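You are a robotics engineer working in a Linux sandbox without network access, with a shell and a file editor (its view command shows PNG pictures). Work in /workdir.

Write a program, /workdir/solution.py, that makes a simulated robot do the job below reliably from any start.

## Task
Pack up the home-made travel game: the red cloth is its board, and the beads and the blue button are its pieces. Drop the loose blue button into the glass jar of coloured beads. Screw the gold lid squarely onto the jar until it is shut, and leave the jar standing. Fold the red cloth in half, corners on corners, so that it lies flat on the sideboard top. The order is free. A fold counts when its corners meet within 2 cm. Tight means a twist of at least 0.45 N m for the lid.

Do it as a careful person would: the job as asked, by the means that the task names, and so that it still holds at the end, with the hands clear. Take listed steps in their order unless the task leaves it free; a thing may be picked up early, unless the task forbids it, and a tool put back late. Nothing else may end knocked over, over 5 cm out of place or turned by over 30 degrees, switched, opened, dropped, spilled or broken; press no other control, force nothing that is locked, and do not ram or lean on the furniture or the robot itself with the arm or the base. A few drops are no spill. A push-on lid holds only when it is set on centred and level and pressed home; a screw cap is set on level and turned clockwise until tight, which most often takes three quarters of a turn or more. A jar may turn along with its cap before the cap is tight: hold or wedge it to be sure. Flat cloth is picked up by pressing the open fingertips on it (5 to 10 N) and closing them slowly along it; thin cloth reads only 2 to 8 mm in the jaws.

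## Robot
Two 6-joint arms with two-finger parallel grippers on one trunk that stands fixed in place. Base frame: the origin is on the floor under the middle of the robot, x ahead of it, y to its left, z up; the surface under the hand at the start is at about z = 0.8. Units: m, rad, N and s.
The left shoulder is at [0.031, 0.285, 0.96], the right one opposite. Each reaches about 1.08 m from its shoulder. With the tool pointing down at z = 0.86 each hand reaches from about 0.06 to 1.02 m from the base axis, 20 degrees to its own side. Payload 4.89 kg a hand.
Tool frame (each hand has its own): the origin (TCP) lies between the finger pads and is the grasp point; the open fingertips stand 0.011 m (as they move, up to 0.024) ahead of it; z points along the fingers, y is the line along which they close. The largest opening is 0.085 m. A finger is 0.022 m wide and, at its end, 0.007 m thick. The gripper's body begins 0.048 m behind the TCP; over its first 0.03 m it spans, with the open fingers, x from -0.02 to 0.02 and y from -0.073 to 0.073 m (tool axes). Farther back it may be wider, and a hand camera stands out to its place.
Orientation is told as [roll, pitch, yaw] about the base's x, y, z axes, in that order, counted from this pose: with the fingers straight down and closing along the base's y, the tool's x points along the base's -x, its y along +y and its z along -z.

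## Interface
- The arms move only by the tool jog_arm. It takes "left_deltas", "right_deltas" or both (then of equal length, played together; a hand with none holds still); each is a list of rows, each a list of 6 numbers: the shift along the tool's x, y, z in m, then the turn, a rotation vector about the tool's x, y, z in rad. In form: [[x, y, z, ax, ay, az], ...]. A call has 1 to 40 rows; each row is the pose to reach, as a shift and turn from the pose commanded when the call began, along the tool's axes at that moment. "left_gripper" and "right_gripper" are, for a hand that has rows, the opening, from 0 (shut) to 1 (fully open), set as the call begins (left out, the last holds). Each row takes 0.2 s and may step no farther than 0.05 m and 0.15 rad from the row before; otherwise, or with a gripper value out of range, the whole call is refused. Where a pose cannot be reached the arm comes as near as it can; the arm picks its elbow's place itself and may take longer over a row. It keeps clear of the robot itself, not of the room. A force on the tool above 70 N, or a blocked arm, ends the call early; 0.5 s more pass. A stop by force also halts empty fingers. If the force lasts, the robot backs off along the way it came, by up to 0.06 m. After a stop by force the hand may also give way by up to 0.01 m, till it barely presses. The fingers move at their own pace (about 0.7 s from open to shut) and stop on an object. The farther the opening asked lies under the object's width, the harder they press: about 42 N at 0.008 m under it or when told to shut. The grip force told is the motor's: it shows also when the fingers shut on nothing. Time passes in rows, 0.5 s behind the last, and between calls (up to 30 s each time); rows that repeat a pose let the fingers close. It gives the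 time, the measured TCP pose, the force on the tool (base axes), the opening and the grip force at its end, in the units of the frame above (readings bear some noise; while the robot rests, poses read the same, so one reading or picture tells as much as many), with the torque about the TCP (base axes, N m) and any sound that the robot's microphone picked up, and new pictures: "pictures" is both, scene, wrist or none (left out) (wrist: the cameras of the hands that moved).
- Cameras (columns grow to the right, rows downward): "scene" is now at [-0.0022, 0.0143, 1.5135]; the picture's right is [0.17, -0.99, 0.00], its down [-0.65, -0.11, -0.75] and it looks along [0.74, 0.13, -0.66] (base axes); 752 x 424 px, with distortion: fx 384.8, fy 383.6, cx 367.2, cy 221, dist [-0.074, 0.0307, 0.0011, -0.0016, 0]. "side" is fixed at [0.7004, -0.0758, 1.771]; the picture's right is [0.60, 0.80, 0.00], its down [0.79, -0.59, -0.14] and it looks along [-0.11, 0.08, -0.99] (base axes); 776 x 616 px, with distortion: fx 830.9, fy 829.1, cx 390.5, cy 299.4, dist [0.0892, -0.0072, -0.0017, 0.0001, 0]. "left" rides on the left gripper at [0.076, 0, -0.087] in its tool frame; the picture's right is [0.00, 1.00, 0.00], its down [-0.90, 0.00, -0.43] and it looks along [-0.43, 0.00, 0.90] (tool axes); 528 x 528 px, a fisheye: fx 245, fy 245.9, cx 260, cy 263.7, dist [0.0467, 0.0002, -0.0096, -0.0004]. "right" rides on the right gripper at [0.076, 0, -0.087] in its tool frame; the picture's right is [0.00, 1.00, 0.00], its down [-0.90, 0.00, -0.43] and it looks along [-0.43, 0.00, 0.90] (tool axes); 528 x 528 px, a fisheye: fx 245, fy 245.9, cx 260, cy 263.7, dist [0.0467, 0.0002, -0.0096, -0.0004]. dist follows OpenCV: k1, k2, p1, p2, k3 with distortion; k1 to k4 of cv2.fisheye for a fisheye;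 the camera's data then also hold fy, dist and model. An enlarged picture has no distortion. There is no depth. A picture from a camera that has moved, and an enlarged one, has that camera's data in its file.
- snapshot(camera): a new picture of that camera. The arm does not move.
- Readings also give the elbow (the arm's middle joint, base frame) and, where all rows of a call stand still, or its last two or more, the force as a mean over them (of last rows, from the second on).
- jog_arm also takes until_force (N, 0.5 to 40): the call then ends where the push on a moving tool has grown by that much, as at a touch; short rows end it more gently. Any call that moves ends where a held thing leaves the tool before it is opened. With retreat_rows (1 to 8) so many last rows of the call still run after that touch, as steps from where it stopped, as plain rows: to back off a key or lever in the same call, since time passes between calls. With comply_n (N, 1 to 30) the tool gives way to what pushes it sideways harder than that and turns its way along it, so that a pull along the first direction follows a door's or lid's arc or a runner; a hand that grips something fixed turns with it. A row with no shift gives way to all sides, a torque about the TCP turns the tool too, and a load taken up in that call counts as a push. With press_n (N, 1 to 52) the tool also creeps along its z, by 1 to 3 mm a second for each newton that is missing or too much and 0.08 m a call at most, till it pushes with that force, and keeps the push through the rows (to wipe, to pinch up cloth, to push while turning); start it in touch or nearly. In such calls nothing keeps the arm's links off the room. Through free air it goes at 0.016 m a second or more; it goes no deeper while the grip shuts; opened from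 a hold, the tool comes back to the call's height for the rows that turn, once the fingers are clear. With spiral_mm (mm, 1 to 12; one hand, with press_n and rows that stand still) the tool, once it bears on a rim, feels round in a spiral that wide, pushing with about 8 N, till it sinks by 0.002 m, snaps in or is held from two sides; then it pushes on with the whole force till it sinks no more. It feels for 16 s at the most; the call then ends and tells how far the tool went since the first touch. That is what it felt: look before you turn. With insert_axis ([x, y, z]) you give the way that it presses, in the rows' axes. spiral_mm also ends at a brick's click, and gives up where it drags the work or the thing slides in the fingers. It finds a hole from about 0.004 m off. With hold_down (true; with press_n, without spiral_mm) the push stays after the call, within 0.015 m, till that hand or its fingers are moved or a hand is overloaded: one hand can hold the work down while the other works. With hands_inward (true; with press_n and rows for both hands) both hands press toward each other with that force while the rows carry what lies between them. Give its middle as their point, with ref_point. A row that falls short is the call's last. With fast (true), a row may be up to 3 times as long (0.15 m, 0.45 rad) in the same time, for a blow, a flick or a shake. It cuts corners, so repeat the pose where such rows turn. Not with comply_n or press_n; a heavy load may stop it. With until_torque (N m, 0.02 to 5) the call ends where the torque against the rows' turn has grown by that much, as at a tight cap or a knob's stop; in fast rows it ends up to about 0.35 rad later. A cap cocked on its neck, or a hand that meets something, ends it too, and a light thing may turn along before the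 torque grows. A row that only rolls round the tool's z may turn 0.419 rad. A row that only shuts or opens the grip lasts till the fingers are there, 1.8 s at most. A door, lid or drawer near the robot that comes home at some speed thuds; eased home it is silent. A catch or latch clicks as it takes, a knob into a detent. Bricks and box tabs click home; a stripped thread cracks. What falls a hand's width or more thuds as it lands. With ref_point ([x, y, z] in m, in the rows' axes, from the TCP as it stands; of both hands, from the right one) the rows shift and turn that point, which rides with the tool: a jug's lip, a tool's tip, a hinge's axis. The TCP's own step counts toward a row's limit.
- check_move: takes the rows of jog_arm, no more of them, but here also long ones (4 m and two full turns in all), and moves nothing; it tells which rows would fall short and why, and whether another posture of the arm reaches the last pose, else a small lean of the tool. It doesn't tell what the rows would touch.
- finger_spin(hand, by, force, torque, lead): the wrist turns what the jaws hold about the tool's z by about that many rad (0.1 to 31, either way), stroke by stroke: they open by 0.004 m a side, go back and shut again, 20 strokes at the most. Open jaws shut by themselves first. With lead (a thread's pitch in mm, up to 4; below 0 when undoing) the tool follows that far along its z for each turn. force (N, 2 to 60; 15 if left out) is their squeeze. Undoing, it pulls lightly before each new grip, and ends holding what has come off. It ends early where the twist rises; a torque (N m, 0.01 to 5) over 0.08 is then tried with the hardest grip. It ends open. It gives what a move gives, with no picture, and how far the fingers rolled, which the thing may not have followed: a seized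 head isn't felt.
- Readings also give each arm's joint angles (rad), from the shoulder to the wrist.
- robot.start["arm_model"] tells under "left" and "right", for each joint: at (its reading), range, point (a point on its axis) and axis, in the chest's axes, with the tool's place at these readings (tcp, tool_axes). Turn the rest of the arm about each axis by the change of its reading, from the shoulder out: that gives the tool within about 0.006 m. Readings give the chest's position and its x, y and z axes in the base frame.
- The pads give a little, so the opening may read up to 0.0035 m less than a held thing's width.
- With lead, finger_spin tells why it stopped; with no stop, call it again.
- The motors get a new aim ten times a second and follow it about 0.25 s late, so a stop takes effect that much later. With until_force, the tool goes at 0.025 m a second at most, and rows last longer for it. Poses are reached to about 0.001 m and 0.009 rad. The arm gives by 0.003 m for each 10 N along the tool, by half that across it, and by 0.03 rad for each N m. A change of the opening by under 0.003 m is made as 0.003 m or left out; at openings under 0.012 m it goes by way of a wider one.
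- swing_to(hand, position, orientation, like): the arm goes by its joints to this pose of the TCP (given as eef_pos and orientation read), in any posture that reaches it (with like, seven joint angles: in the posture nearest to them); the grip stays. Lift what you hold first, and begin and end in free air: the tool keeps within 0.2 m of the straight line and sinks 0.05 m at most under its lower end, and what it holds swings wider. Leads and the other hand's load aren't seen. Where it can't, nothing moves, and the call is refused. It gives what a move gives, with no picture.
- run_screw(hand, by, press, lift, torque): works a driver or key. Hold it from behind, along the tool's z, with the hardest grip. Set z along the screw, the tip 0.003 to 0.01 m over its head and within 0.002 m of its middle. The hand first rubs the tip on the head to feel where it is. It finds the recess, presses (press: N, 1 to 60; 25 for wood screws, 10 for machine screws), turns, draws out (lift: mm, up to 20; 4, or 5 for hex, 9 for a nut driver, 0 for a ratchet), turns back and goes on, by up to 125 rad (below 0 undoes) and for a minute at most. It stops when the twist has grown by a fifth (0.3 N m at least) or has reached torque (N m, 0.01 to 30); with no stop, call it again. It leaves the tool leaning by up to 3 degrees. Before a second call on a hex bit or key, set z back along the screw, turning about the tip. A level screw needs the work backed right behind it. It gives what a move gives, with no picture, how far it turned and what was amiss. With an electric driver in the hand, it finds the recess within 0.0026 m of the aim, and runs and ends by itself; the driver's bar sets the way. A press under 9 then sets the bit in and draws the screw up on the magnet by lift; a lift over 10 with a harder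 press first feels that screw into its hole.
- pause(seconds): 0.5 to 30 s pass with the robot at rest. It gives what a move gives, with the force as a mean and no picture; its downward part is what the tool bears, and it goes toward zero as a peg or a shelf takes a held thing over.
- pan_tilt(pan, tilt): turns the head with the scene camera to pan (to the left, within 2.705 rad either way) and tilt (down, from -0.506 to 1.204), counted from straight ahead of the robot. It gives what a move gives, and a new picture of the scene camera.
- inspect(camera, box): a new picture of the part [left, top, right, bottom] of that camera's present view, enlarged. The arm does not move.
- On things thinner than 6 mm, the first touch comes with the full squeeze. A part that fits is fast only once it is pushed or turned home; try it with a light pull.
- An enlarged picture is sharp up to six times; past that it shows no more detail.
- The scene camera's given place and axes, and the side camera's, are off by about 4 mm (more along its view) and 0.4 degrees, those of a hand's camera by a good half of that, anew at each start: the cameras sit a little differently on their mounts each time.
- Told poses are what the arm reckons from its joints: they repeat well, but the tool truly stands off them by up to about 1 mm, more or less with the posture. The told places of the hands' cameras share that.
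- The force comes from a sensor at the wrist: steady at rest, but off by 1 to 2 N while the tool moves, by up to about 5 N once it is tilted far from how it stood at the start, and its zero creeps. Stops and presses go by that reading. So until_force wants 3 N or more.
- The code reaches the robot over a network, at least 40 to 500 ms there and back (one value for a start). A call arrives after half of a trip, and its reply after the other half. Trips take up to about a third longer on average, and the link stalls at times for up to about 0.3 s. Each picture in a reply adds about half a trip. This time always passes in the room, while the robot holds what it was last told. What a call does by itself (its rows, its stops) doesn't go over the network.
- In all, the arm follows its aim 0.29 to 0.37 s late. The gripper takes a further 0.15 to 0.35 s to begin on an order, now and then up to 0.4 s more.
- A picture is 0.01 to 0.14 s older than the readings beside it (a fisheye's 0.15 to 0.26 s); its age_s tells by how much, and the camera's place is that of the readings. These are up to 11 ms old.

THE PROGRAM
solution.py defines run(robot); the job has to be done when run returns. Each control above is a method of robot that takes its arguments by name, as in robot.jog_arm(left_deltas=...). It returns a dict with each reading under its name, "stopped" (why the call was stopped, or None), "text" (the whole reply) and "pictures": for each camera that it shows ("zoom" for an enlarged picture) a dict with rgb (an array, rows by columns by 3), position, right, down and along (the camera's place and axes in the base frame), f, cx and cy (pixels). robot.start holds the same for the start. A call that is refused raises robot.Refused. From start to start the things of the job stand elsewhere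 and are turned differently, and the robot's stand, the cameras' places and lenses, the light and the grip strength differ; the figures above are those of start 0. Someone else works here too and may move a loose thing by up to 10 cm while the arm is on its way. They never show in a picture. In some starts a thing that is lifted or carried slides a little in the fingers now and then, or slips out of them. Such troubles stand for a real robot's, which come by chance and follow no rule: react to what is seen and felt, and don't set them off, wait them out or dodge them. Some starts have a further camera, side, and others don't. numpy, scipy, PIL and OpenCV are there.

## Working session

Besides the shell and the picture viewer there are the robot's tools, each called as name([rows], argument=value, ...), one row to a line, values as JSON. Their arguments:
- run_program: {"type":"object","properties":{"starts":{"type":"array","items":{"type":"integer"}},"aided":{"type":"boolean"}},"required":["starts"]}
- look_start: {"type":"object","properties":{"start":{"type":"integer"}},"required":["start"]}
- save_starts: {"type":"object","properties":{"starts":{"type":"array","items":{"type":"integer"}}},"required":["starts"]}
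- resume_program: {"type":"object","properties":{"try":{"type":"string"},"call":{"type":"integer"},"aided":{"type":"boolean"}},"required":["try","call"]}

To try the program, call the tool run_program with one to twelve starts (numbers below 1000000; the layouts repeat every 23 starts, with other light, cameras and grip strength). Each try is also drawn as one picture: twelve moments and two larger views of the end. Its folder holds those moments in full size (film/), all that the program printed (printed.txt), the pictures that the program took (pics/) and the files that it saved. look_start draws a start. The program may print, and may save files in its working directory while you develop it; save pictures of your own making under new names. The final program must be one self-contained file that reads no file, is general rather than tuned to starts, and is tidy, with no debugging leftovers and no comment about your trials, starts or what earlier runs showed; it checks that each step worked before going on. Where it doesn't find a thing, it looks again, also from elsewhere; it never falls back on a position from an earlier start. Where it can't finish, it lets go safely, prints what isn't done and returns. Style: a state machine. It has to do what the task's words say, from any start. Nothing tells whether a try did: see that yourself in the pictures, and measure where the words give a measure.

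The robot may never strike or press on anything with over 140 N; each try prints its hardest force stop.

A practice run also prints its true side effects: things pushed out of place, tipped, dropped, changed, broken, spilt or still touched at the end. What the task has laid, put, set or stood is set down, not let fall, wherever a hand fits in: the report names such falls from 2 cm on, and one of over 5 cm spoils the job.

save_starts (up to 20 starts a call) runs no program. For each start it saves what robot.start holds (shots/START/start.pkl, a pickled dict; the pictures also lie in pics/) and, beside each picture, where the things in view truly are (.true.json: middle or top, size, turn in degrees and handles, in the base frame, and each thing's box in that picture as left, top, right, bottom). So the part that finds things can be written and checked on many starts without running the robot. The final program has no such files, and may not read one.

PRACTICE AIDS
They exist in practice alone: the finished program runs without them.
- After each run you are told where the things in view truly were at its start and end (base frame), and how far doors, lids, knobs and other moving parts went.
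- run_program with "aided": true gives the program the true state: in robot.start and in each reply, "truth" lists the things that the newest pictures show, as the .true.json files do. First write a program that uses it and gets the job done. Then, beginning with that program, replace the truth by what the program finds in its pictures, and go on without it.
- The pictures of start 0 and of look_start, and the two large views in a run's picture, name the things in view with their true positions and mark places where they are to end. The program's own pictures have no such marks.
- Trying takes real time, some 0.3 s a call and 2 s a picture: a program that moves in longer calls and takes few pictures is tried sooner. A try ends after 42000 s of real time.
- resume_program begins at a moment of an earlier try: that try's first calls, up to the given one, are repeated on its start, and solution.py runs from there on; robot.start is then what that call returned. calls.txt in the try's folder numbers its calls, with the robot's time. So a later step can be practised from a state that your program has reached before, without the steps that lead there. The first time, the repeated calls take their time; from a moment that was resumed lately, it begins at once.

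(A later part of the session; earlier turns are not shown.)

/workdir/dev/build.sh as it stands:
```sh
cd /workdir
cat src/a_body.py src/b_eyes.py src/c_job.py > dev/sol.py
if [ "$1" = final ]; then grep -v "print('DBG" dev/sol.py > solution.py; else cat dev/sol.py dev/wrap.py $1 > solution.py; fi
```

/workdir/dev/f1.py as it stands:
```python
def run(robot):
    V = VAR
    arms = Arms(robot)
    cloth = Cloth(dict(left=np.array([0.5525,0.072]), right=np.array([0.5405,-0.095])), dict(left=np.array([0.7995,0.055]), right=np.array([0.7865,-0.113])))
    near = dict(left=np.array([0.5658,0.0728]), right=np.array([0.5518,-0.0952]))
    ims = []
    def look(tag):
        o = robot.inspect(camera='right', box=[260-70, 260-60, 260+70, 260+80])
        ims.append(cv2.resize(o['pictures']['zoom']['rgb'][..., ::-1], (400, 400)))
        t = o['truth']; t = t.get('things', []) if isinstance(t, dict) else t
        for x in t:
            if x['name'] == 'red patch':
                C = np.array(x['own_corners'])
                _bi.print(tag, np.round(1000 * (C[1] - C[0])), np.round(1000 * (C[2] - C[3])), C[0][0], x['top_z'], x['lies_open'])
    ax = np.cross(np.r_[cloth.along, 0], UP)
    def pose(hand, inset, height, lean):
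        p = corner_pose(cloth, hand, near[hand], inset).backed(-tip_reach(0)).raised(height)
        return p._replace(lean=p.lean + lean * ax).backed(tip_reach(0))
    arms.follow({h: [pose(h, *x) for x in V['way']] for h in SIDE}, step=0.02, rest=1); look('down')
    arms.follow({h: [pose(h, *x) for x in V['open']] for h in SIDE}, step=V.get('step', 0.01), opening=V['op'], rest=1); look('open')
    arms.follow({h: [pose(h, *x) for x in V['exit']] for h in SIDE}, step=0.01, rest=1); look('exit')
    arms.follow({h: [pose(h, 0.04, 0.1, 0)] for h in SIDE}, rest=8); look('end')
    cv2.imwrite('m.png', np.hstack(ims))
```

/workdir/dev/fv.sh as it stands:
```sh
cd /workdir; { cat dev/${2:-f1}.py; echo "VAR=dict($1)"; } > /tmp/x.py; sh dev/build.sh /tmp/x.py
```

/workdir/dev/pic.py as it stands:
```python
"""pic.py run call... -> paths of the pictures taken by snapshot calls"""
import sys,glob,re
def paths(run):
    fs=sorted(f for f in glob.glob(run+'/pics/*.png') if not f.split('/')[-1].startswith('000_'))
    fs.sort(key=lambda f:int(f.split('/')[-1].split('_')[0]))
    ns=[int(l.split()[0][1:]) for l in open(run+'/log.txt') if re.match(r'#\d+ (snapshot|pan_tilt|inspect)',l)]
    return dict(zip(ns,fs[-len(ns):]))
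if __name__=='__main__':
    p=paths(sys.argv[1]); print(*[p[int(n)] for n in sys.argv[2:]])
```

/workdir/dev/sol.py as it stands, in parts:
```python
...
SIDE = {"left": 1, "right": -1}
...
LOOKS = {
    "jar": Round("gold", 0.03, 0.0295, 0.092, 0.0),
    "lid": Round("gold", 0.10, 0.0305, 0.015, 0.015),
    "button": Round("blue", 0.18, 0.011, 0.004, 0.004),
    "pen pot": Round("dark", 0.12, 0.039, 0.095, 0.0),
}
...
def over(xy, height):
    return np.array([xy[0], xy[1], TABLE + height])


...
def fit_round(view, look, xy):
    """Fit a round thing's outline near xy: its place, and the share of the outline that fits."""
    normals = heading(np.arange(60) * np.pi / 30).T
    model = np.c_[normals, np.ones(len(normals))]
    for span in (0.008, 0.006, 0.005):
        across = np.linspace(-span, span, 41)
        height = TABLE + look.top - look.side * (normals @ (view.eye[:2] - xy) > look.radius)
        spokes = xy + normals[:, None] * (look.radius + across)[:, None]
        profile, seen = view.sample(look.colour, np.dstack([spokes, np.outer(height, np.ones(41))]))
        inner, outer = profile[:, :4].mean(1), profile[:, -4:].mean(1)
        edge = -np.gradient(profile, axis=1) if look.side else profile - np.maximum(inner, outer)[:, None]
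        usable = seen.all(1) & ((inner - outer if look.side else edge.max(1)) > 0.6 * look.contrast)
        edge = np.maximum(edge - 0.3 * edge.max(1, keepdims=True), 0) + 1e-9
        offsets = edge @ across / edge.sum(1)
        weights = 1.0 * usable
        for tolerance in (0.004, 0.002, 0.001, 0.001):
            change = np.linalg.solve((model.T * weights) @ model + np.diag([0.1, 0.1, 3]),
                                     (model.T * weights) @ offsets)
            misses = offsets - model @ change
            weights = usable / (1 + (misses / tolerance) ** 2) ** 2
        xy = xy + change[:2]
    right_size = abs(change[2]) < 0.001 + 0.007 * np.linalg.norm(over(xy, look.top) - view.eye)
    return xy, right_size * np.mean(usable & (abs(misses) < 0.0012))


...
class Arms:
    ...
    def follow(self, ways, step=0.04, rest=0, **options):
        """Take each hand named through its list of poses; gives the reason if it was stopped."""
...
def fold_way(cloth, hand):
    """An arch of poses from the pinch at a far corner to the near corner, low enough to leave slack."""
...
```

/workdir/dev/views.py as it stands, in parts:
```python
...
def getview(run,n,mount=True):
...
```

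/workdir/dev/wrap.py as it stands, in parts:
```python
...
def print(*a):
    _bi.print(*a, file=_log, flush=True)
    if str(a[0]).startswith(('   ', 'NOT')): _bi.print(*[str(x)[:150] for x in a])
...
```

resume_program(try="015_start13", call=118, aided=true)

```text
start 13: the program ran to its end; ended at 261 s after 8 calls; force stops 0; side effects: bead jar was pushed out of place; picture: runs/018_start13/film.png
truly, at the start (base frame, m): button middle [0.747, -0.391, 0.802], turned -134.0 degrees; bead jar middle [0.893, -0.081, 0.854], turned 81.0 degrees; red patch middle [0.67, -0.02, 0.8], its own corners [[0.539, -0.096, 0.8], [0.789, -0.114, 0.8], [0.801, 0.056, 0.8], [0.551, 0.073, 0.8]], 100% lying open; sideboard top top [0.72, 0.15, 0.8], turned -90.0 degrees; heart pattern middle [0.585, -0.38, 0.8], its own corners [[0.475, -0.235, 0.8], [0.485, -0.532, 0.8], [0.695, -0.525, 0.8], [0.685, -0.228, 0.8]], 100% lying open; press dial middle [0.511, 0.29, 0.85], turned to 0.0 degrees (shut 0.0, open 270.0); press power key middle [0.518, 0.355, 0.832], slid to -0.0 (shut 0.0, open 0.002); thread spool middle [0.87, -0.441, 0.892], turned -90.0 degrees; small buttons drawer middle [0.901, -0.359, 0.885], slid to 0.0 (shut 0.0, open 0.09); press platen middle [0.687, 0.57, 1.048], turned to 55.0 degrees (shut 0.0, open 55.0)
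truly, at the end (base frame, m): button middle [0.629, 0.173, 0.834], turned -116.0 degrees; bead jar middle [0.64, 0.173, 0.854], turned 81.0 degrees; red patch middle [0.586, -0.012, 0.803], its own corners [[0.516, -0.093, 0.8], [0.545, -0.092, 0.82], [0.559, 0.073, 0.811], [0.524, 0.076, 0.8]], 52% lying open; sideboard top top [0.72, 0.15, 0.8], turned -90.0 degrees; lid middle [0.64, 0.173, 0.904], turned 136.0 degrees; press dial middle [0.511, 0.29, 0.85], turned to 0.0 degrees (shut 0.0, open 270.0); top sideboard drawer middle [0.646, 0.15, 0.627], slid to 0.0 (shut 0.0, open 0.408); heart pattern middle [0.585, -0.38, 0.8], its own corners [[0.475, -0.235, 0.8], [0.485, -0.532, 0.8], [0.695, -0.525, 0.8], [0.685, -0.228, 0.8]], 100% lying open; press power key middle [0.518, 0.355, 0.832], slid to -0.0 (shut 0.0, open 0.002); pen pot middle [0.91, -0.18, 0.849], turned -90.0 degrees; heat press cord middle [0.858, 0.303, 0.813]; small buttons drawer middle [0.901, -0.359, 0.885], slid to 0.0 (shut 0.0, open 0.09); small stones drawer middle [0.901, -0.359, 0.822], slid to 0.0 (shut 0.0, open 0.09); heat press middle [0.673, 0.485, 0.867], turned -90.0 degrees; heat press plug middle [0.988, 0.28, 0.9], turned -90.0 degrees
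truly, parts that move: press dial turns from 0 (shut) to 270 (open) degrees: 0 at the start, 0 to 0 on the way, 0 at the end; press power key slides from 0 (shut) to 2 (open) mm: -0 at the start, -0 to -0 on the way, -0 at the end; small buttons drawer slides from 0 (shut) to 90 (open) mm: 0 at the start, 0 to 0 on the way, 0 at the end; press platen turns from 0 (shut) to 55 (open) degrees: 55 at the start, 55 to 55 on the way, 55 at the end; top sideboard drawer slides from 0 (shut) to 408 (open) mm: 0 at the start, 0 to 0 on the way, 0 at the end; small stones drawer slides from 0 (shut) to 90 (open) mm: 0 at the start, 0 to 0 on the way, 0 at the end; small spares drawer slides from 0 (shut) to 90 (open) mm: 0 at the start, 0 to 0 on the way, 0 at the end; small thread drawer slides from 0 (shut) to 90 (open) mm: 0 at the start, 0 to 0 on the way, 0 at the end
down [45. -2.  1.] [42. -3.  3.] 0.526 0.812 0.52
open [48. -2. 11.] [44. -6. 10.] 0.525 0.815 0.52
exit [29.  1. 20.] [35. -3. 11.] 0.516 0.82 0.52
end [29.  1. 20.] [35. -3. 11.] 0.516 0.82 0.52
```

View /workdir/runs/018_start13/m.png

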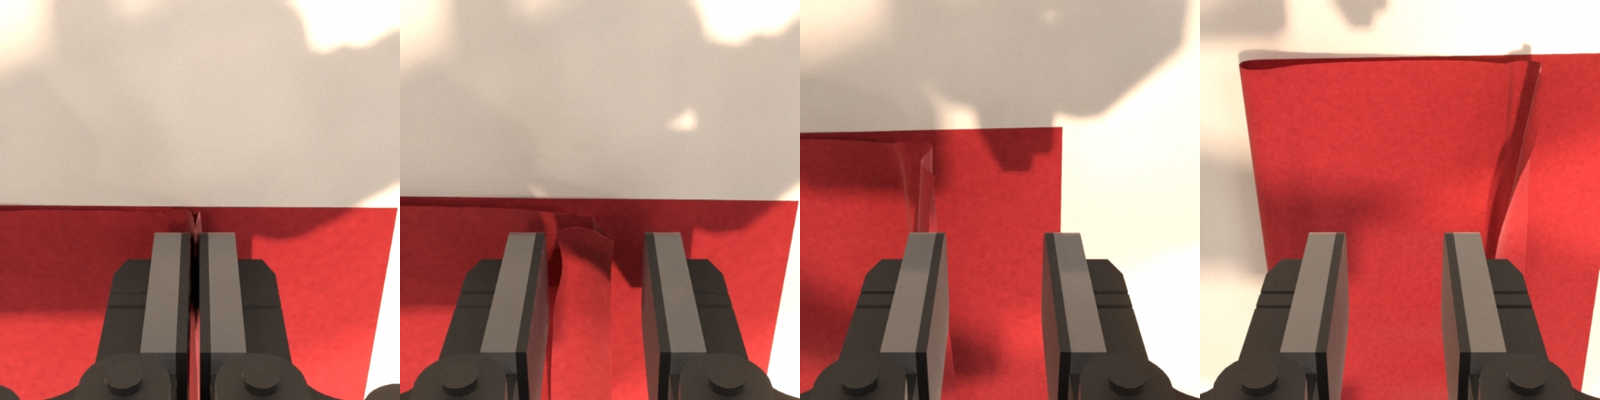

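```bash
cd /workdir; python3 - <<'E'
s=open('dev/f1.py').read()
s=s.replace("""    arms.follow({h: [pose(h, *x) for x in V['way']] for h in SIDE}, step=0.02, rest=1); look('down')
""","""    arms.follow({h: fold_way(cloth, h)[1:V.get('arch', 9)] for h in SIDE}, rest=1); look('arch')
    for x in V['way']:
        arms.follow({h: [pose(h, *x)] for h in SIDE}, step=0.02, rest=1); look(str(x))
""").replace("np.hstack(ims)","np.hstack([ims[-5],ims[-4],ims[-3],ims[-1]])")
open('dev/f1.py','w').write(s)
E
sh dev/fv.sh "way=[(0.08,0.08,0),(0.045,0.05,0),(0.02,0.028,0),(-0.003,0.008,0)],open=[(-0.003,0.008,0)]*3,op=0.019,exit=[(-0.003,0.04,0)]"
```

```text
(no output)
```

resume_program(try="015_start13", call=118, aided=true)

```text
start 13: the program ran to its end; ended at 264 s after 16 calls; force stops 0; side effects: bead jar was pushed out of place; picture: runs/019_start13/film.png
truly, at the start (base frame, m): button middle [0.747, -0.391, 0.802], turned -134.0 degrees; bead jar middle [0.893, -0.081, 0.854], turned 81.0 degrees; red patch middle [0.67, -0.02, 0.8], its own corners [[0.539, -0.096, 0.8], [0.789, -0.114, 0.8], [0.801, 0.056, 0.8], [0.551, 0.073, 0.8]], 100% lying open; sideboard top top [0.72, 0.15, 0.8], turned -90.0 degrees; heart pattern middle [0.585, -0.38, 0.8], its own corners [[0.475, -0.235, 0.8], [0.485, -0.532, 0.8], [0.695, -0.525, 0.8], [0.685, -0.228, 0.8]], 100% lying open; press dial middle [0.511, 0.29, 0.85], turned to 0.0 degrees (shut 0.0, open 270.0); press power key middle [0.518, 0.355, 0.832], slid to -0.0 (shut 0.0, open 0.002); thread spool middle [0.87, -0.441, 0.892], turned -90.0 degrees; small buttons drawer middle [0.901, -0.359, 0.885], slid to 0.0 (shut 0.0, open 0.09); press platen middle [0.687, 0.57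, 1.048], turned to 55.0 degrees (shut 0.0, open 55.0)
truly, at the end (base frame, m): button middle [0.629, 0.173, 0.834], turned -116.0 degrees; bead jar middle [0.64, 0.173, 0.854], turned 81.0 degrees; red patch middle [0.59, -0.014, 0.803], its own corners [[0.523, -0.093, 0.8], [0.554, -0.095, 0.811], [0.568, 0.072, 0.813], [0.539, 0.076, 0.8]], 49% lying open; sideboard top top [0.72, 0.15, 0.8], turned -90.0 degrees; lid middle [0.64, 0.173, 0.904], turned 136.0 degrees; press dial middle [0.511, 0.29, 0.85], turned to 0.0 degrees (shut 0.0, open 270.0); top sideboard drawer middle [0.646, 0.15, 0.627], slid to 0.0 (shut 0.0, open 0.408); heart pattern middle [0.585, -0.38, 0.8], its own corners [[0.475, -0.235, 0.8], [0.485, -0.532, 0.8], [0.695, -0.525, 0.8], [0.685, -0.228, 0.8]], 100% lying open; press power key middle [0.518, 0.355, 0.832], slid to -0.0 (shut 0.0, open 0.002); pen pot middle [0.91, -0.18, 0.849], turned -90.0 degrees; heat press cord middle [0.858, 0.303, 0.813]; small buttons drawer middle [0.901, -0.359, 0.885], slid to 0.0 (shut 0.0, open 0.09); small stones drawer middle [0.901, -0.359, 0.822], slid to 0.0 (shut 0.0, open 0.09); heat press middle [0.673, 0.485, 0.867], turned -90.0 degrees; heat press plug middle [0.988, 0.28, 0.9], turned -90.0 degrees
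truly, parts that move: press dial turns from 0 (shut) to 270 (open) degrees: 0 at the start, 0 to 0 on the way, 0 at the end; press power key slides from 0 (shut) to 2 (open) mm: -0 at the start, -0 to -0 on the way, -0 at the end; small buttons drawer slides from 0 (shut) to 90 (open) mm: 0 at the start, 0 to 0 on the way, 0 at the end; press platen turns from 0 (shut) to 55 (open) degrees: 55 at the start, 55 to 55 on the way, 55 at the end; top sideboard drawer slides from 0 (shut) to 408 (open) mm: 0 at the start, 0 to 0 on the way, 0 at the end; small stones drawer slides from 0 (shut) to 90 (open) mm: 0 at the start, 0 to 0 on the way, 0 at the end; small spares drawer slides from 0 (shut) to 90 (open) mm: 0 at the start, 0 to 0 on the way, 0 at the end; small thread drawer slides from 0 (shut) to 90 (open) mm: 0 at the start, 0 to 0 on the way, 0 at the end
arch [120.  -9.  93.] [116.  -9.  94.] 0.55 0.904 0.55
(0.08, 0.08, 0) [87. -5. 77.] [85. -7. 78.] 0.55 0.887 0.54
(0.045, 0.05, 0) [53. -3. 46.] [50. -4. 48.] 0.55 0.857 0.5
(0.02, 0.028, 0) [38. -2. 25.] [36. -3. 26.] 0.54 0.836 0.49
(-0.003, 0.008, 0) [32. -2.  4.] [27. -2.  6.] 0.523 0.815 0.49
open [31. -2. 11.] [29. -4. 13.] 0.523 0.816 0.49
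exit [31. -2. 11.] [29. -4. 13.] 0.523 0.816 0.49
end [31. -2. 11.] [29. -4. 13.] 0.523 0.816 0.49
```

View /workdir/runs/019_start13/m.png

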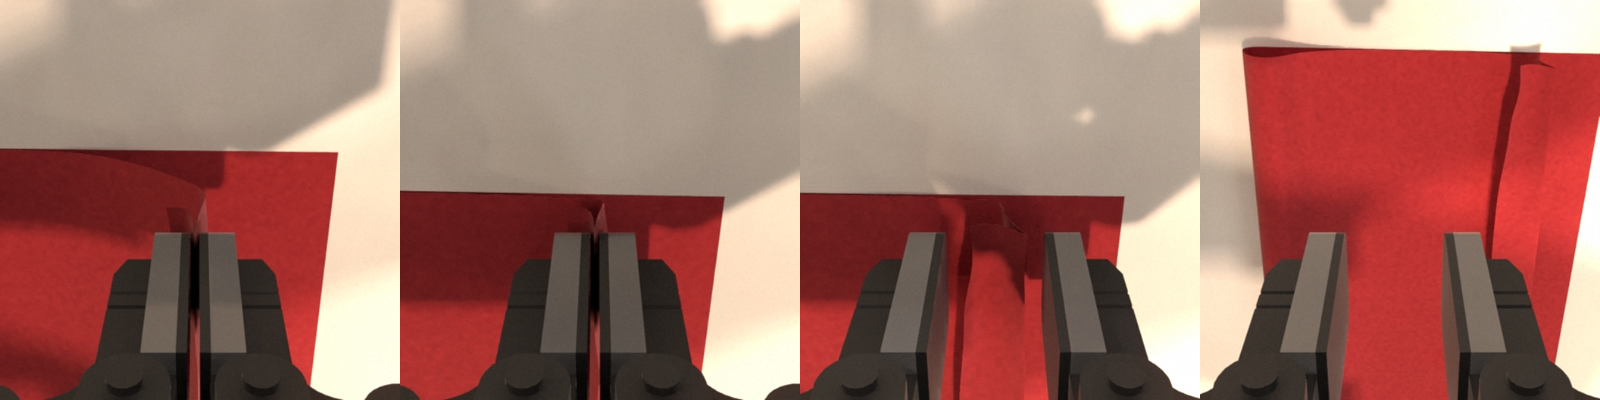

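```bash
cd /workdir; sh dev/fv.sh "arch=13,way=[(0.018,0.056,0),(0.002,0.036,0),(-0.012,0.008,0)],open=[(-0.012,0.008,0)]*3,op=0.019,exit=[(-0.012,0.04,0)]"
```

```text
(no output)
```

resume_program(try="015_start13", call=118, aided=true)

```text
start 13: the program ran to its end; ended at 263 s after 14 calls; force stops 0; side effects: bead jar was pushed out of place; picture: runs/020_start13/film.png
truly, at the start (base frame, m): button middle [0.747, -0.391, 0.802], turned -134.0 degrees; bead jar middle [0.893, -0.081, 0.854], turned 81.0 degrees; red patch middle [0.67, -0.02, 0.8], its own corners [[0.539, -0.096, 0.8], [0.789, -0.114, 0.8], [0.801, 0.056, 0.8], [0.551, 0.073, 0.8]], 100% lying open; sideboard top top [0.72, 0.15, 0.8], turned -90.0 degrees; heart pattern middle [0.585, -0.38, 0.8], its own corners [[0.475, -0.235, 0.8], [0.485, -0.532, 0.8], [0.695, -0.525, 0.8], [0.685, -0.228, 0.8]], 100% lying open; press dial middle [0.511, 0.29, 0.85], turned to 0.0 degrees (shut 0.0, open 270.0); press power key middle [0.518, 0.355, 0.832], slid to -0.0 (shut 0.0, open 0.002); thread spool middle [0.87, -0.441, 0.892], turned -90.0 degrees; small buttons drawer middle [0.901, -0.359, 0.885], slid to 0.0 (shut 0.0, open 0.09); press platen middle [0.687, 0.57, 1.048], turned to 55.0 degrees (shut 0.0, open 55.0)
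truly, at the end (base frame, m): button middle [0.629, 0.173, 0.834], turned -116.0 degrees; bead jar middle [0.64, 0.173, 0.854], turned 81.0 degrees; red patch middle [0.589, -0.014, 0.803], its own corners [[0.532, -0.094, 0.8], [0.545, -0.094, 0.813], [0.558, 0.073, 0.813], [0.548, 0.076, 0.8]], 46% lying open; sideboard top top [0.72, 0.15, 0.8], turned -90.0 degrees; lid middle [0.64, 0.173, 0.904], turned 136.0 degrees; press dial middle [0.511, 0.29, 0.85], turned to 0.0 degrees (shut 0.0, open 270.0); top sideboard drawer middle [0.646, 0.15, 0.627], slid to 0.0 (shut 0.0, open 0.408); heart pattern middle [0.585, -0.38, 0.8], its own corners [[0.475, -0.235, 0.8], [0.485, -0.532, 0.8], [0.695, -0.525, 0.8], [0.685, -0.228, 0.8]], 100% lying open; press power key middle [0.518, 0.355, 0.832], slid to -0.0 (shut 0.0, open 0.002); pen pot middle [0.91, -0.18, 0.849], turned -90.0 degrees; heat press cord middle [0.858, 0.303, 0.813]; small buttons drawer middle [0.901, -0.359, 0.885], slid to 0.0 (shut 0.0, open 0.09); small stones drawer middle [0.901, -0.359, 0.822], slid to 0.0 (shut 0.0, open 0.09); heat press middle [0.673, 0.485, 0.867], turned -90.0 degrees; heat press plug middle [0.988, 0.28, 0.9], turned -90.0 degrees
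truly, parts that move: press dial turns from 0 (shut) to 270 (open) degrees: 0 at the start, 0 to 0 on the way, 0 at the end; press power key slides from 0 (shut) to 2 (open) mm: -0 at the start, -0 to -0 on the way, -0 at the end; small buttons drawer slides from 0 (shut) to 90 (open) mm: 0 at the start, 0 to 0 on the way, 0 at the end; press platen turns from 0 (shut) to 55 (open) degrees: 55 at the start, 55 to 55 on the way, 55 at the end; top sideboard drawer slides from 0 (shut) to 408 (open) mm: 0 at the start, 0 to 0 on the way, 0 at the end; small stones drawer slides from 0 (shut) to 90 (open) mm: 0 at the start, 0 to 0 on the way, 0 at the end; small spares drawer slides from 0 (shut) to 90 (open) mm: 0 at the start, 0 to 0 on the way, 0 at the end; small thread drawer slides from 0 (shut) to 90 (open) mm: 0 at the start, 0 to 0 on the way, 0 at the end
arch [43. -4. 65.] [39. -4. 66.] 0.55 0.876 0.46
(0.018, 0.056, 0) [30. -2. 52.] [29. -3. 53.] 0.545 0.863 0.46
(0.002, 0.036, 0) [23. -2. 33.] [20. -3. 34.] 0.537 0.843 0.46
(-0.012, 0.008, 0) [13. -2.  4.] [ 9. -1.  6.] 0.532 0.815 0.46
open [14.  0. 13.] [10. -3. 13.] 0.532 0.816 0.46
exit [13.  0. 13.] [10. -3. 13.] 0.532 0.816 0.46
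end [13.  0. 13.] [10. -3. 13.] 0.532 0.816 0.46
```

View /workdir/runs/020_start13/m.png

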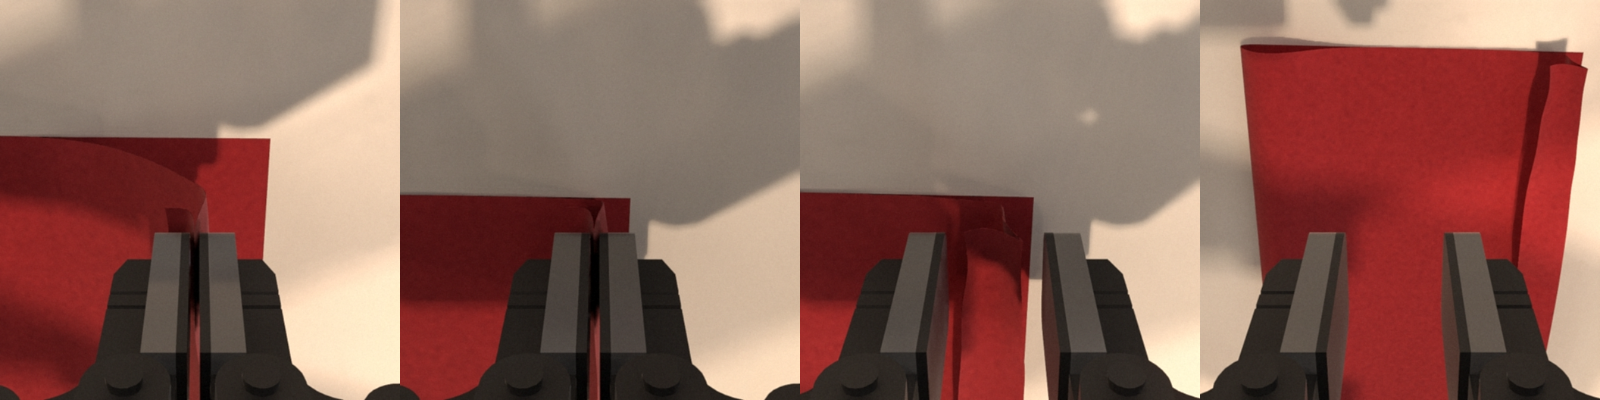

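```bash
cd /workdir; sh dev/fv.sh "arch=9,way=[(0.075,0.098,0.6),(0.036,0.078,1.0),(0.012,0.048,1.0),(0.0,0.014,1.0)],open=[(0.0,0.018,1.0)]*3,op=0.025,exit=[(-0.035,0.045,1.0)]"
```

```text
(no output)
```

resume_program(try="015_start13", call=118, aided=true)

```text
start 13: the program ran to its end; ended at 266 s after 16 calls; force stops 0; side effects: bead jar was pushed out of place; picture: runs/021_start13/film.png
truly, at the start (base frame, m): button middle [0.747, -0.391, 0.802], turned -134.0 degrees; bead jar middle [0.893, -0.081, 0.854], turned 81.0 degrees; red patch middle [0.67, -0.02, 0.8], its own corners [[0.539, -0.096, 0.8], [0.789, -0.114, 0.8], [0.801, 0.056, 0.8], [0.551, 0.073, 0.8]], 100% lying open; sideboard top top [0.72, 0.15, 0.8], turned -90.0 degrees; heart pattern middle [0.585, -0.38, 0.8], its own corners [[0.475, -0.235, 0.8], [0.485, -0.532, 0.8], [0.695, -0.525, 0.8], [0.685, -0.228, 0.8]], 100% lying open; press dial middle [0.511, 0.29, 0.85], turned to 0.0 degrees (shut 0.0, open 270.0); press power key middle [0.518, 0.355, 0.832], slid to -0.0 (shut 0.0, open 0.002); thread spool middle [0.87, -0.441, 0.892], turned -90.0 degrees; small buttons drawer middle [0.901, -0.359, 0.885], slid to 0.0 (shut 0.0, open 0.09); press platen middle [0.687, 0.57, 1.048], turned to 55.0 degrees (shut 0.0, open 55.0)
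truly, at the end (base frame, m): button middle [0.629, 0.173, 0.834], turned -116.0 degrees; bead jar middle [0.64, 0.173, 0.854], turned 81.0 degrees; red patch middle [0.605, -0.015, 0.802], its own corners [[0.55, -0.096, 0.8], [0.547, -0.095, 0.812], [0.559, 0.072, 0.811], [0.563, 0.074, 0.8]], 49% lying open; sideboard top top [0.72, 0.15, 0.8], turned -90.0 degrees; lid middle [0.64, 0.173, 0.904], turned 136.0 degrees; press dial middle [0.511, 0.29, 0.85], turned to 0.0 degrees (shut 0.0, open 270.0); top sideboard drawer middle [0.646, 0.15, 0.627], slid to 0.0 (shut 0.0, open 0.408); heart pattern middle [0.585, -0.38, 0.8], its own corners [[0.475, -0.235, 0.8], [0.485, -0.532, 0.8], [0.695, -0.525, 0.8], [0.685, -0.228, 0.8]], 100% lying open; press power key middle [0.518, 0.355, 0.832], slid to -0.0 (shut 0.0, open 0.002); pen pot middle [0.91, -0.18, 0.849], turned -90.0 degrees; heat press cord middle [0.858, 0.303, 0.813]; small buttons drawer middle [0.901, -0.359, 0.885], slid to 0.0 (shut 0.0, open 0.09); small stones drawer middle [0.901, -0.359, 0.822], slid to 0.0 (shut 0.0, open 0.09); heat press middle [0.673, 0.485, 0.867], turned -90.0 degrees; heat press plug middle [0.988, 0.28, 0.9], turned -90.0 degrees
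truly, parts that move: press dial turns from 0 (shut) to 270 (open) degrees: 0 at the start, 0 to 0 on the way, 0 at the end; press power key slides from 0 (shut) to 2 (open) mm: -0 at the start, -0 to -0 on the way, -0 at the end; small buttons drawer slides from 0 (shut) to 90 (open) mm: 0 at the start, 0 to 0 on the way, 0 at the end; press platen turns from 0 (shut) to 55 (open) degrees: 55 at the start, 55 to 55 on the way, 55 at the end; top sideboard drawer slides from 0 (shut) to 408 (open) mm: 0 at the start, 0 to 0 on the way, 0 at the end; small stones drawer slides from 0 (shut) to 90 (open) mm: 0 at the start, 0 to 0 on the way, 0 at the end; small spares drawer slides from 0 (shut) to 90 (open) mm: 0 at the start, 0 to 0 on the way, 0 at the end; small thread drawer slides from 0 (shut) to 90 (open) mm: 0 at the start, 0 to 0 on the way, 0 at the end
arch [120.  -9.  93.] [116.  -9.  94.] 0.55 0.904 0.55
(0.075, 0.098, 0.6) [83. -5. 98.] [80. -6. 98.] 0.55 0.903 0.51
(0.036, 0.078, 1.0) [44. -2. 79.] [41. -3. 79.] 0.55 0.881 0.48
(0.012, 0.048, 1.0) [20.  0. 49.] [18. -1. 49.] 0.55 0.852 0.46
(0.0, 0.014, 1.0) [ 8.  0. 16.] [ 5. -1. 14.] 0.55 0.817 0.47
open [ 1.  1. 19.] [-1. -2. 17.] 0.55 0.819 0.49
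exit [-3.  1. 12.] [-4. -2. 11.] 0.55 0.815 0.49
end [-3.  1. 12.] [-4. -2. 11.] 0.55 0.815 0.49
```

View /workdir/runs/021_start13/m.png

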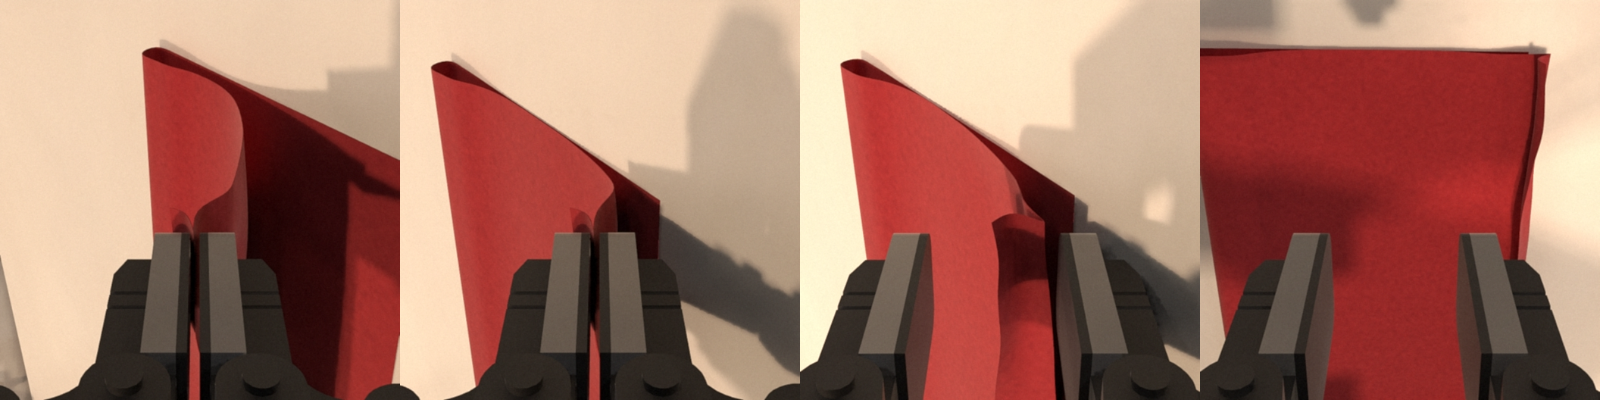

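```bash
cd /workdir/dev; grep -v "^  " ../runs/021_start13/log.txt | grep " [lr] n" | sed -n 7,14p | cut -c1-170; python3 - <<E
from views import *
import sol,inspect
src=inspect.getsource(sol.fit_round).replace("return xy, right_size * np.mean(usable & (abs(misses) < 0.0012))","return xy, change[2], np.linalg.norm(over(xy, look.top) - view.eye), np.mean(usable & (abs(misses) < 0.0012))")
exec(src)
R=[]
for r in sorted(glob.glob('../runs/01[45]_*')):
    r=r.split('/')[-1]
    for n in list(paths('/workdir/runs/'+r))[:22]:
        try: v=getview(r,n)
        except Exception as e: continue
        if v.truth and 'button' in v.truth and v.truth['button'][0][2]<0.805:
            xy,dr,d,f=fit_round(v,LOOKS['button'],np.array(v.truth['button'][0][:2]))
            if f>0.7: R.append((d,dr))
R=np.array(R)
for a in np.arange(0.14,0.6,0.04):
    m=(R[:,0]>a)&(R[:,0]<a+0.04)
    if m.any(): print(round(a,2),m.sum(),np.round(1000*np.percentile(R[m,1],[0,50,100]),1))
E
```

```text
0.14 9 [-1.7 -1.4 -1.3]
0.18 5 [-1.9 -1.7 -1.6]
0.22 16 [-2.7 -1.7 -0.6]
0.26 5 [-2.2 -2.  -1.6]
0.3 4 [-3.  -2.7 -1.8]
0.34 31 [-3.  -2.1 -1. ]
0.38 29 [-3.  -2.6 -1.4]
0.42 19 [-3.1 -2.7 -1.2]
0.46 23 [-3.3 -3.  -1.5]
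0.5 13 [-3.4 -3.  -1.6]
0.54 8 [-3.2 -3.  -2.8]
0.58 1 [-3.1 -3.1 -3.1]
```

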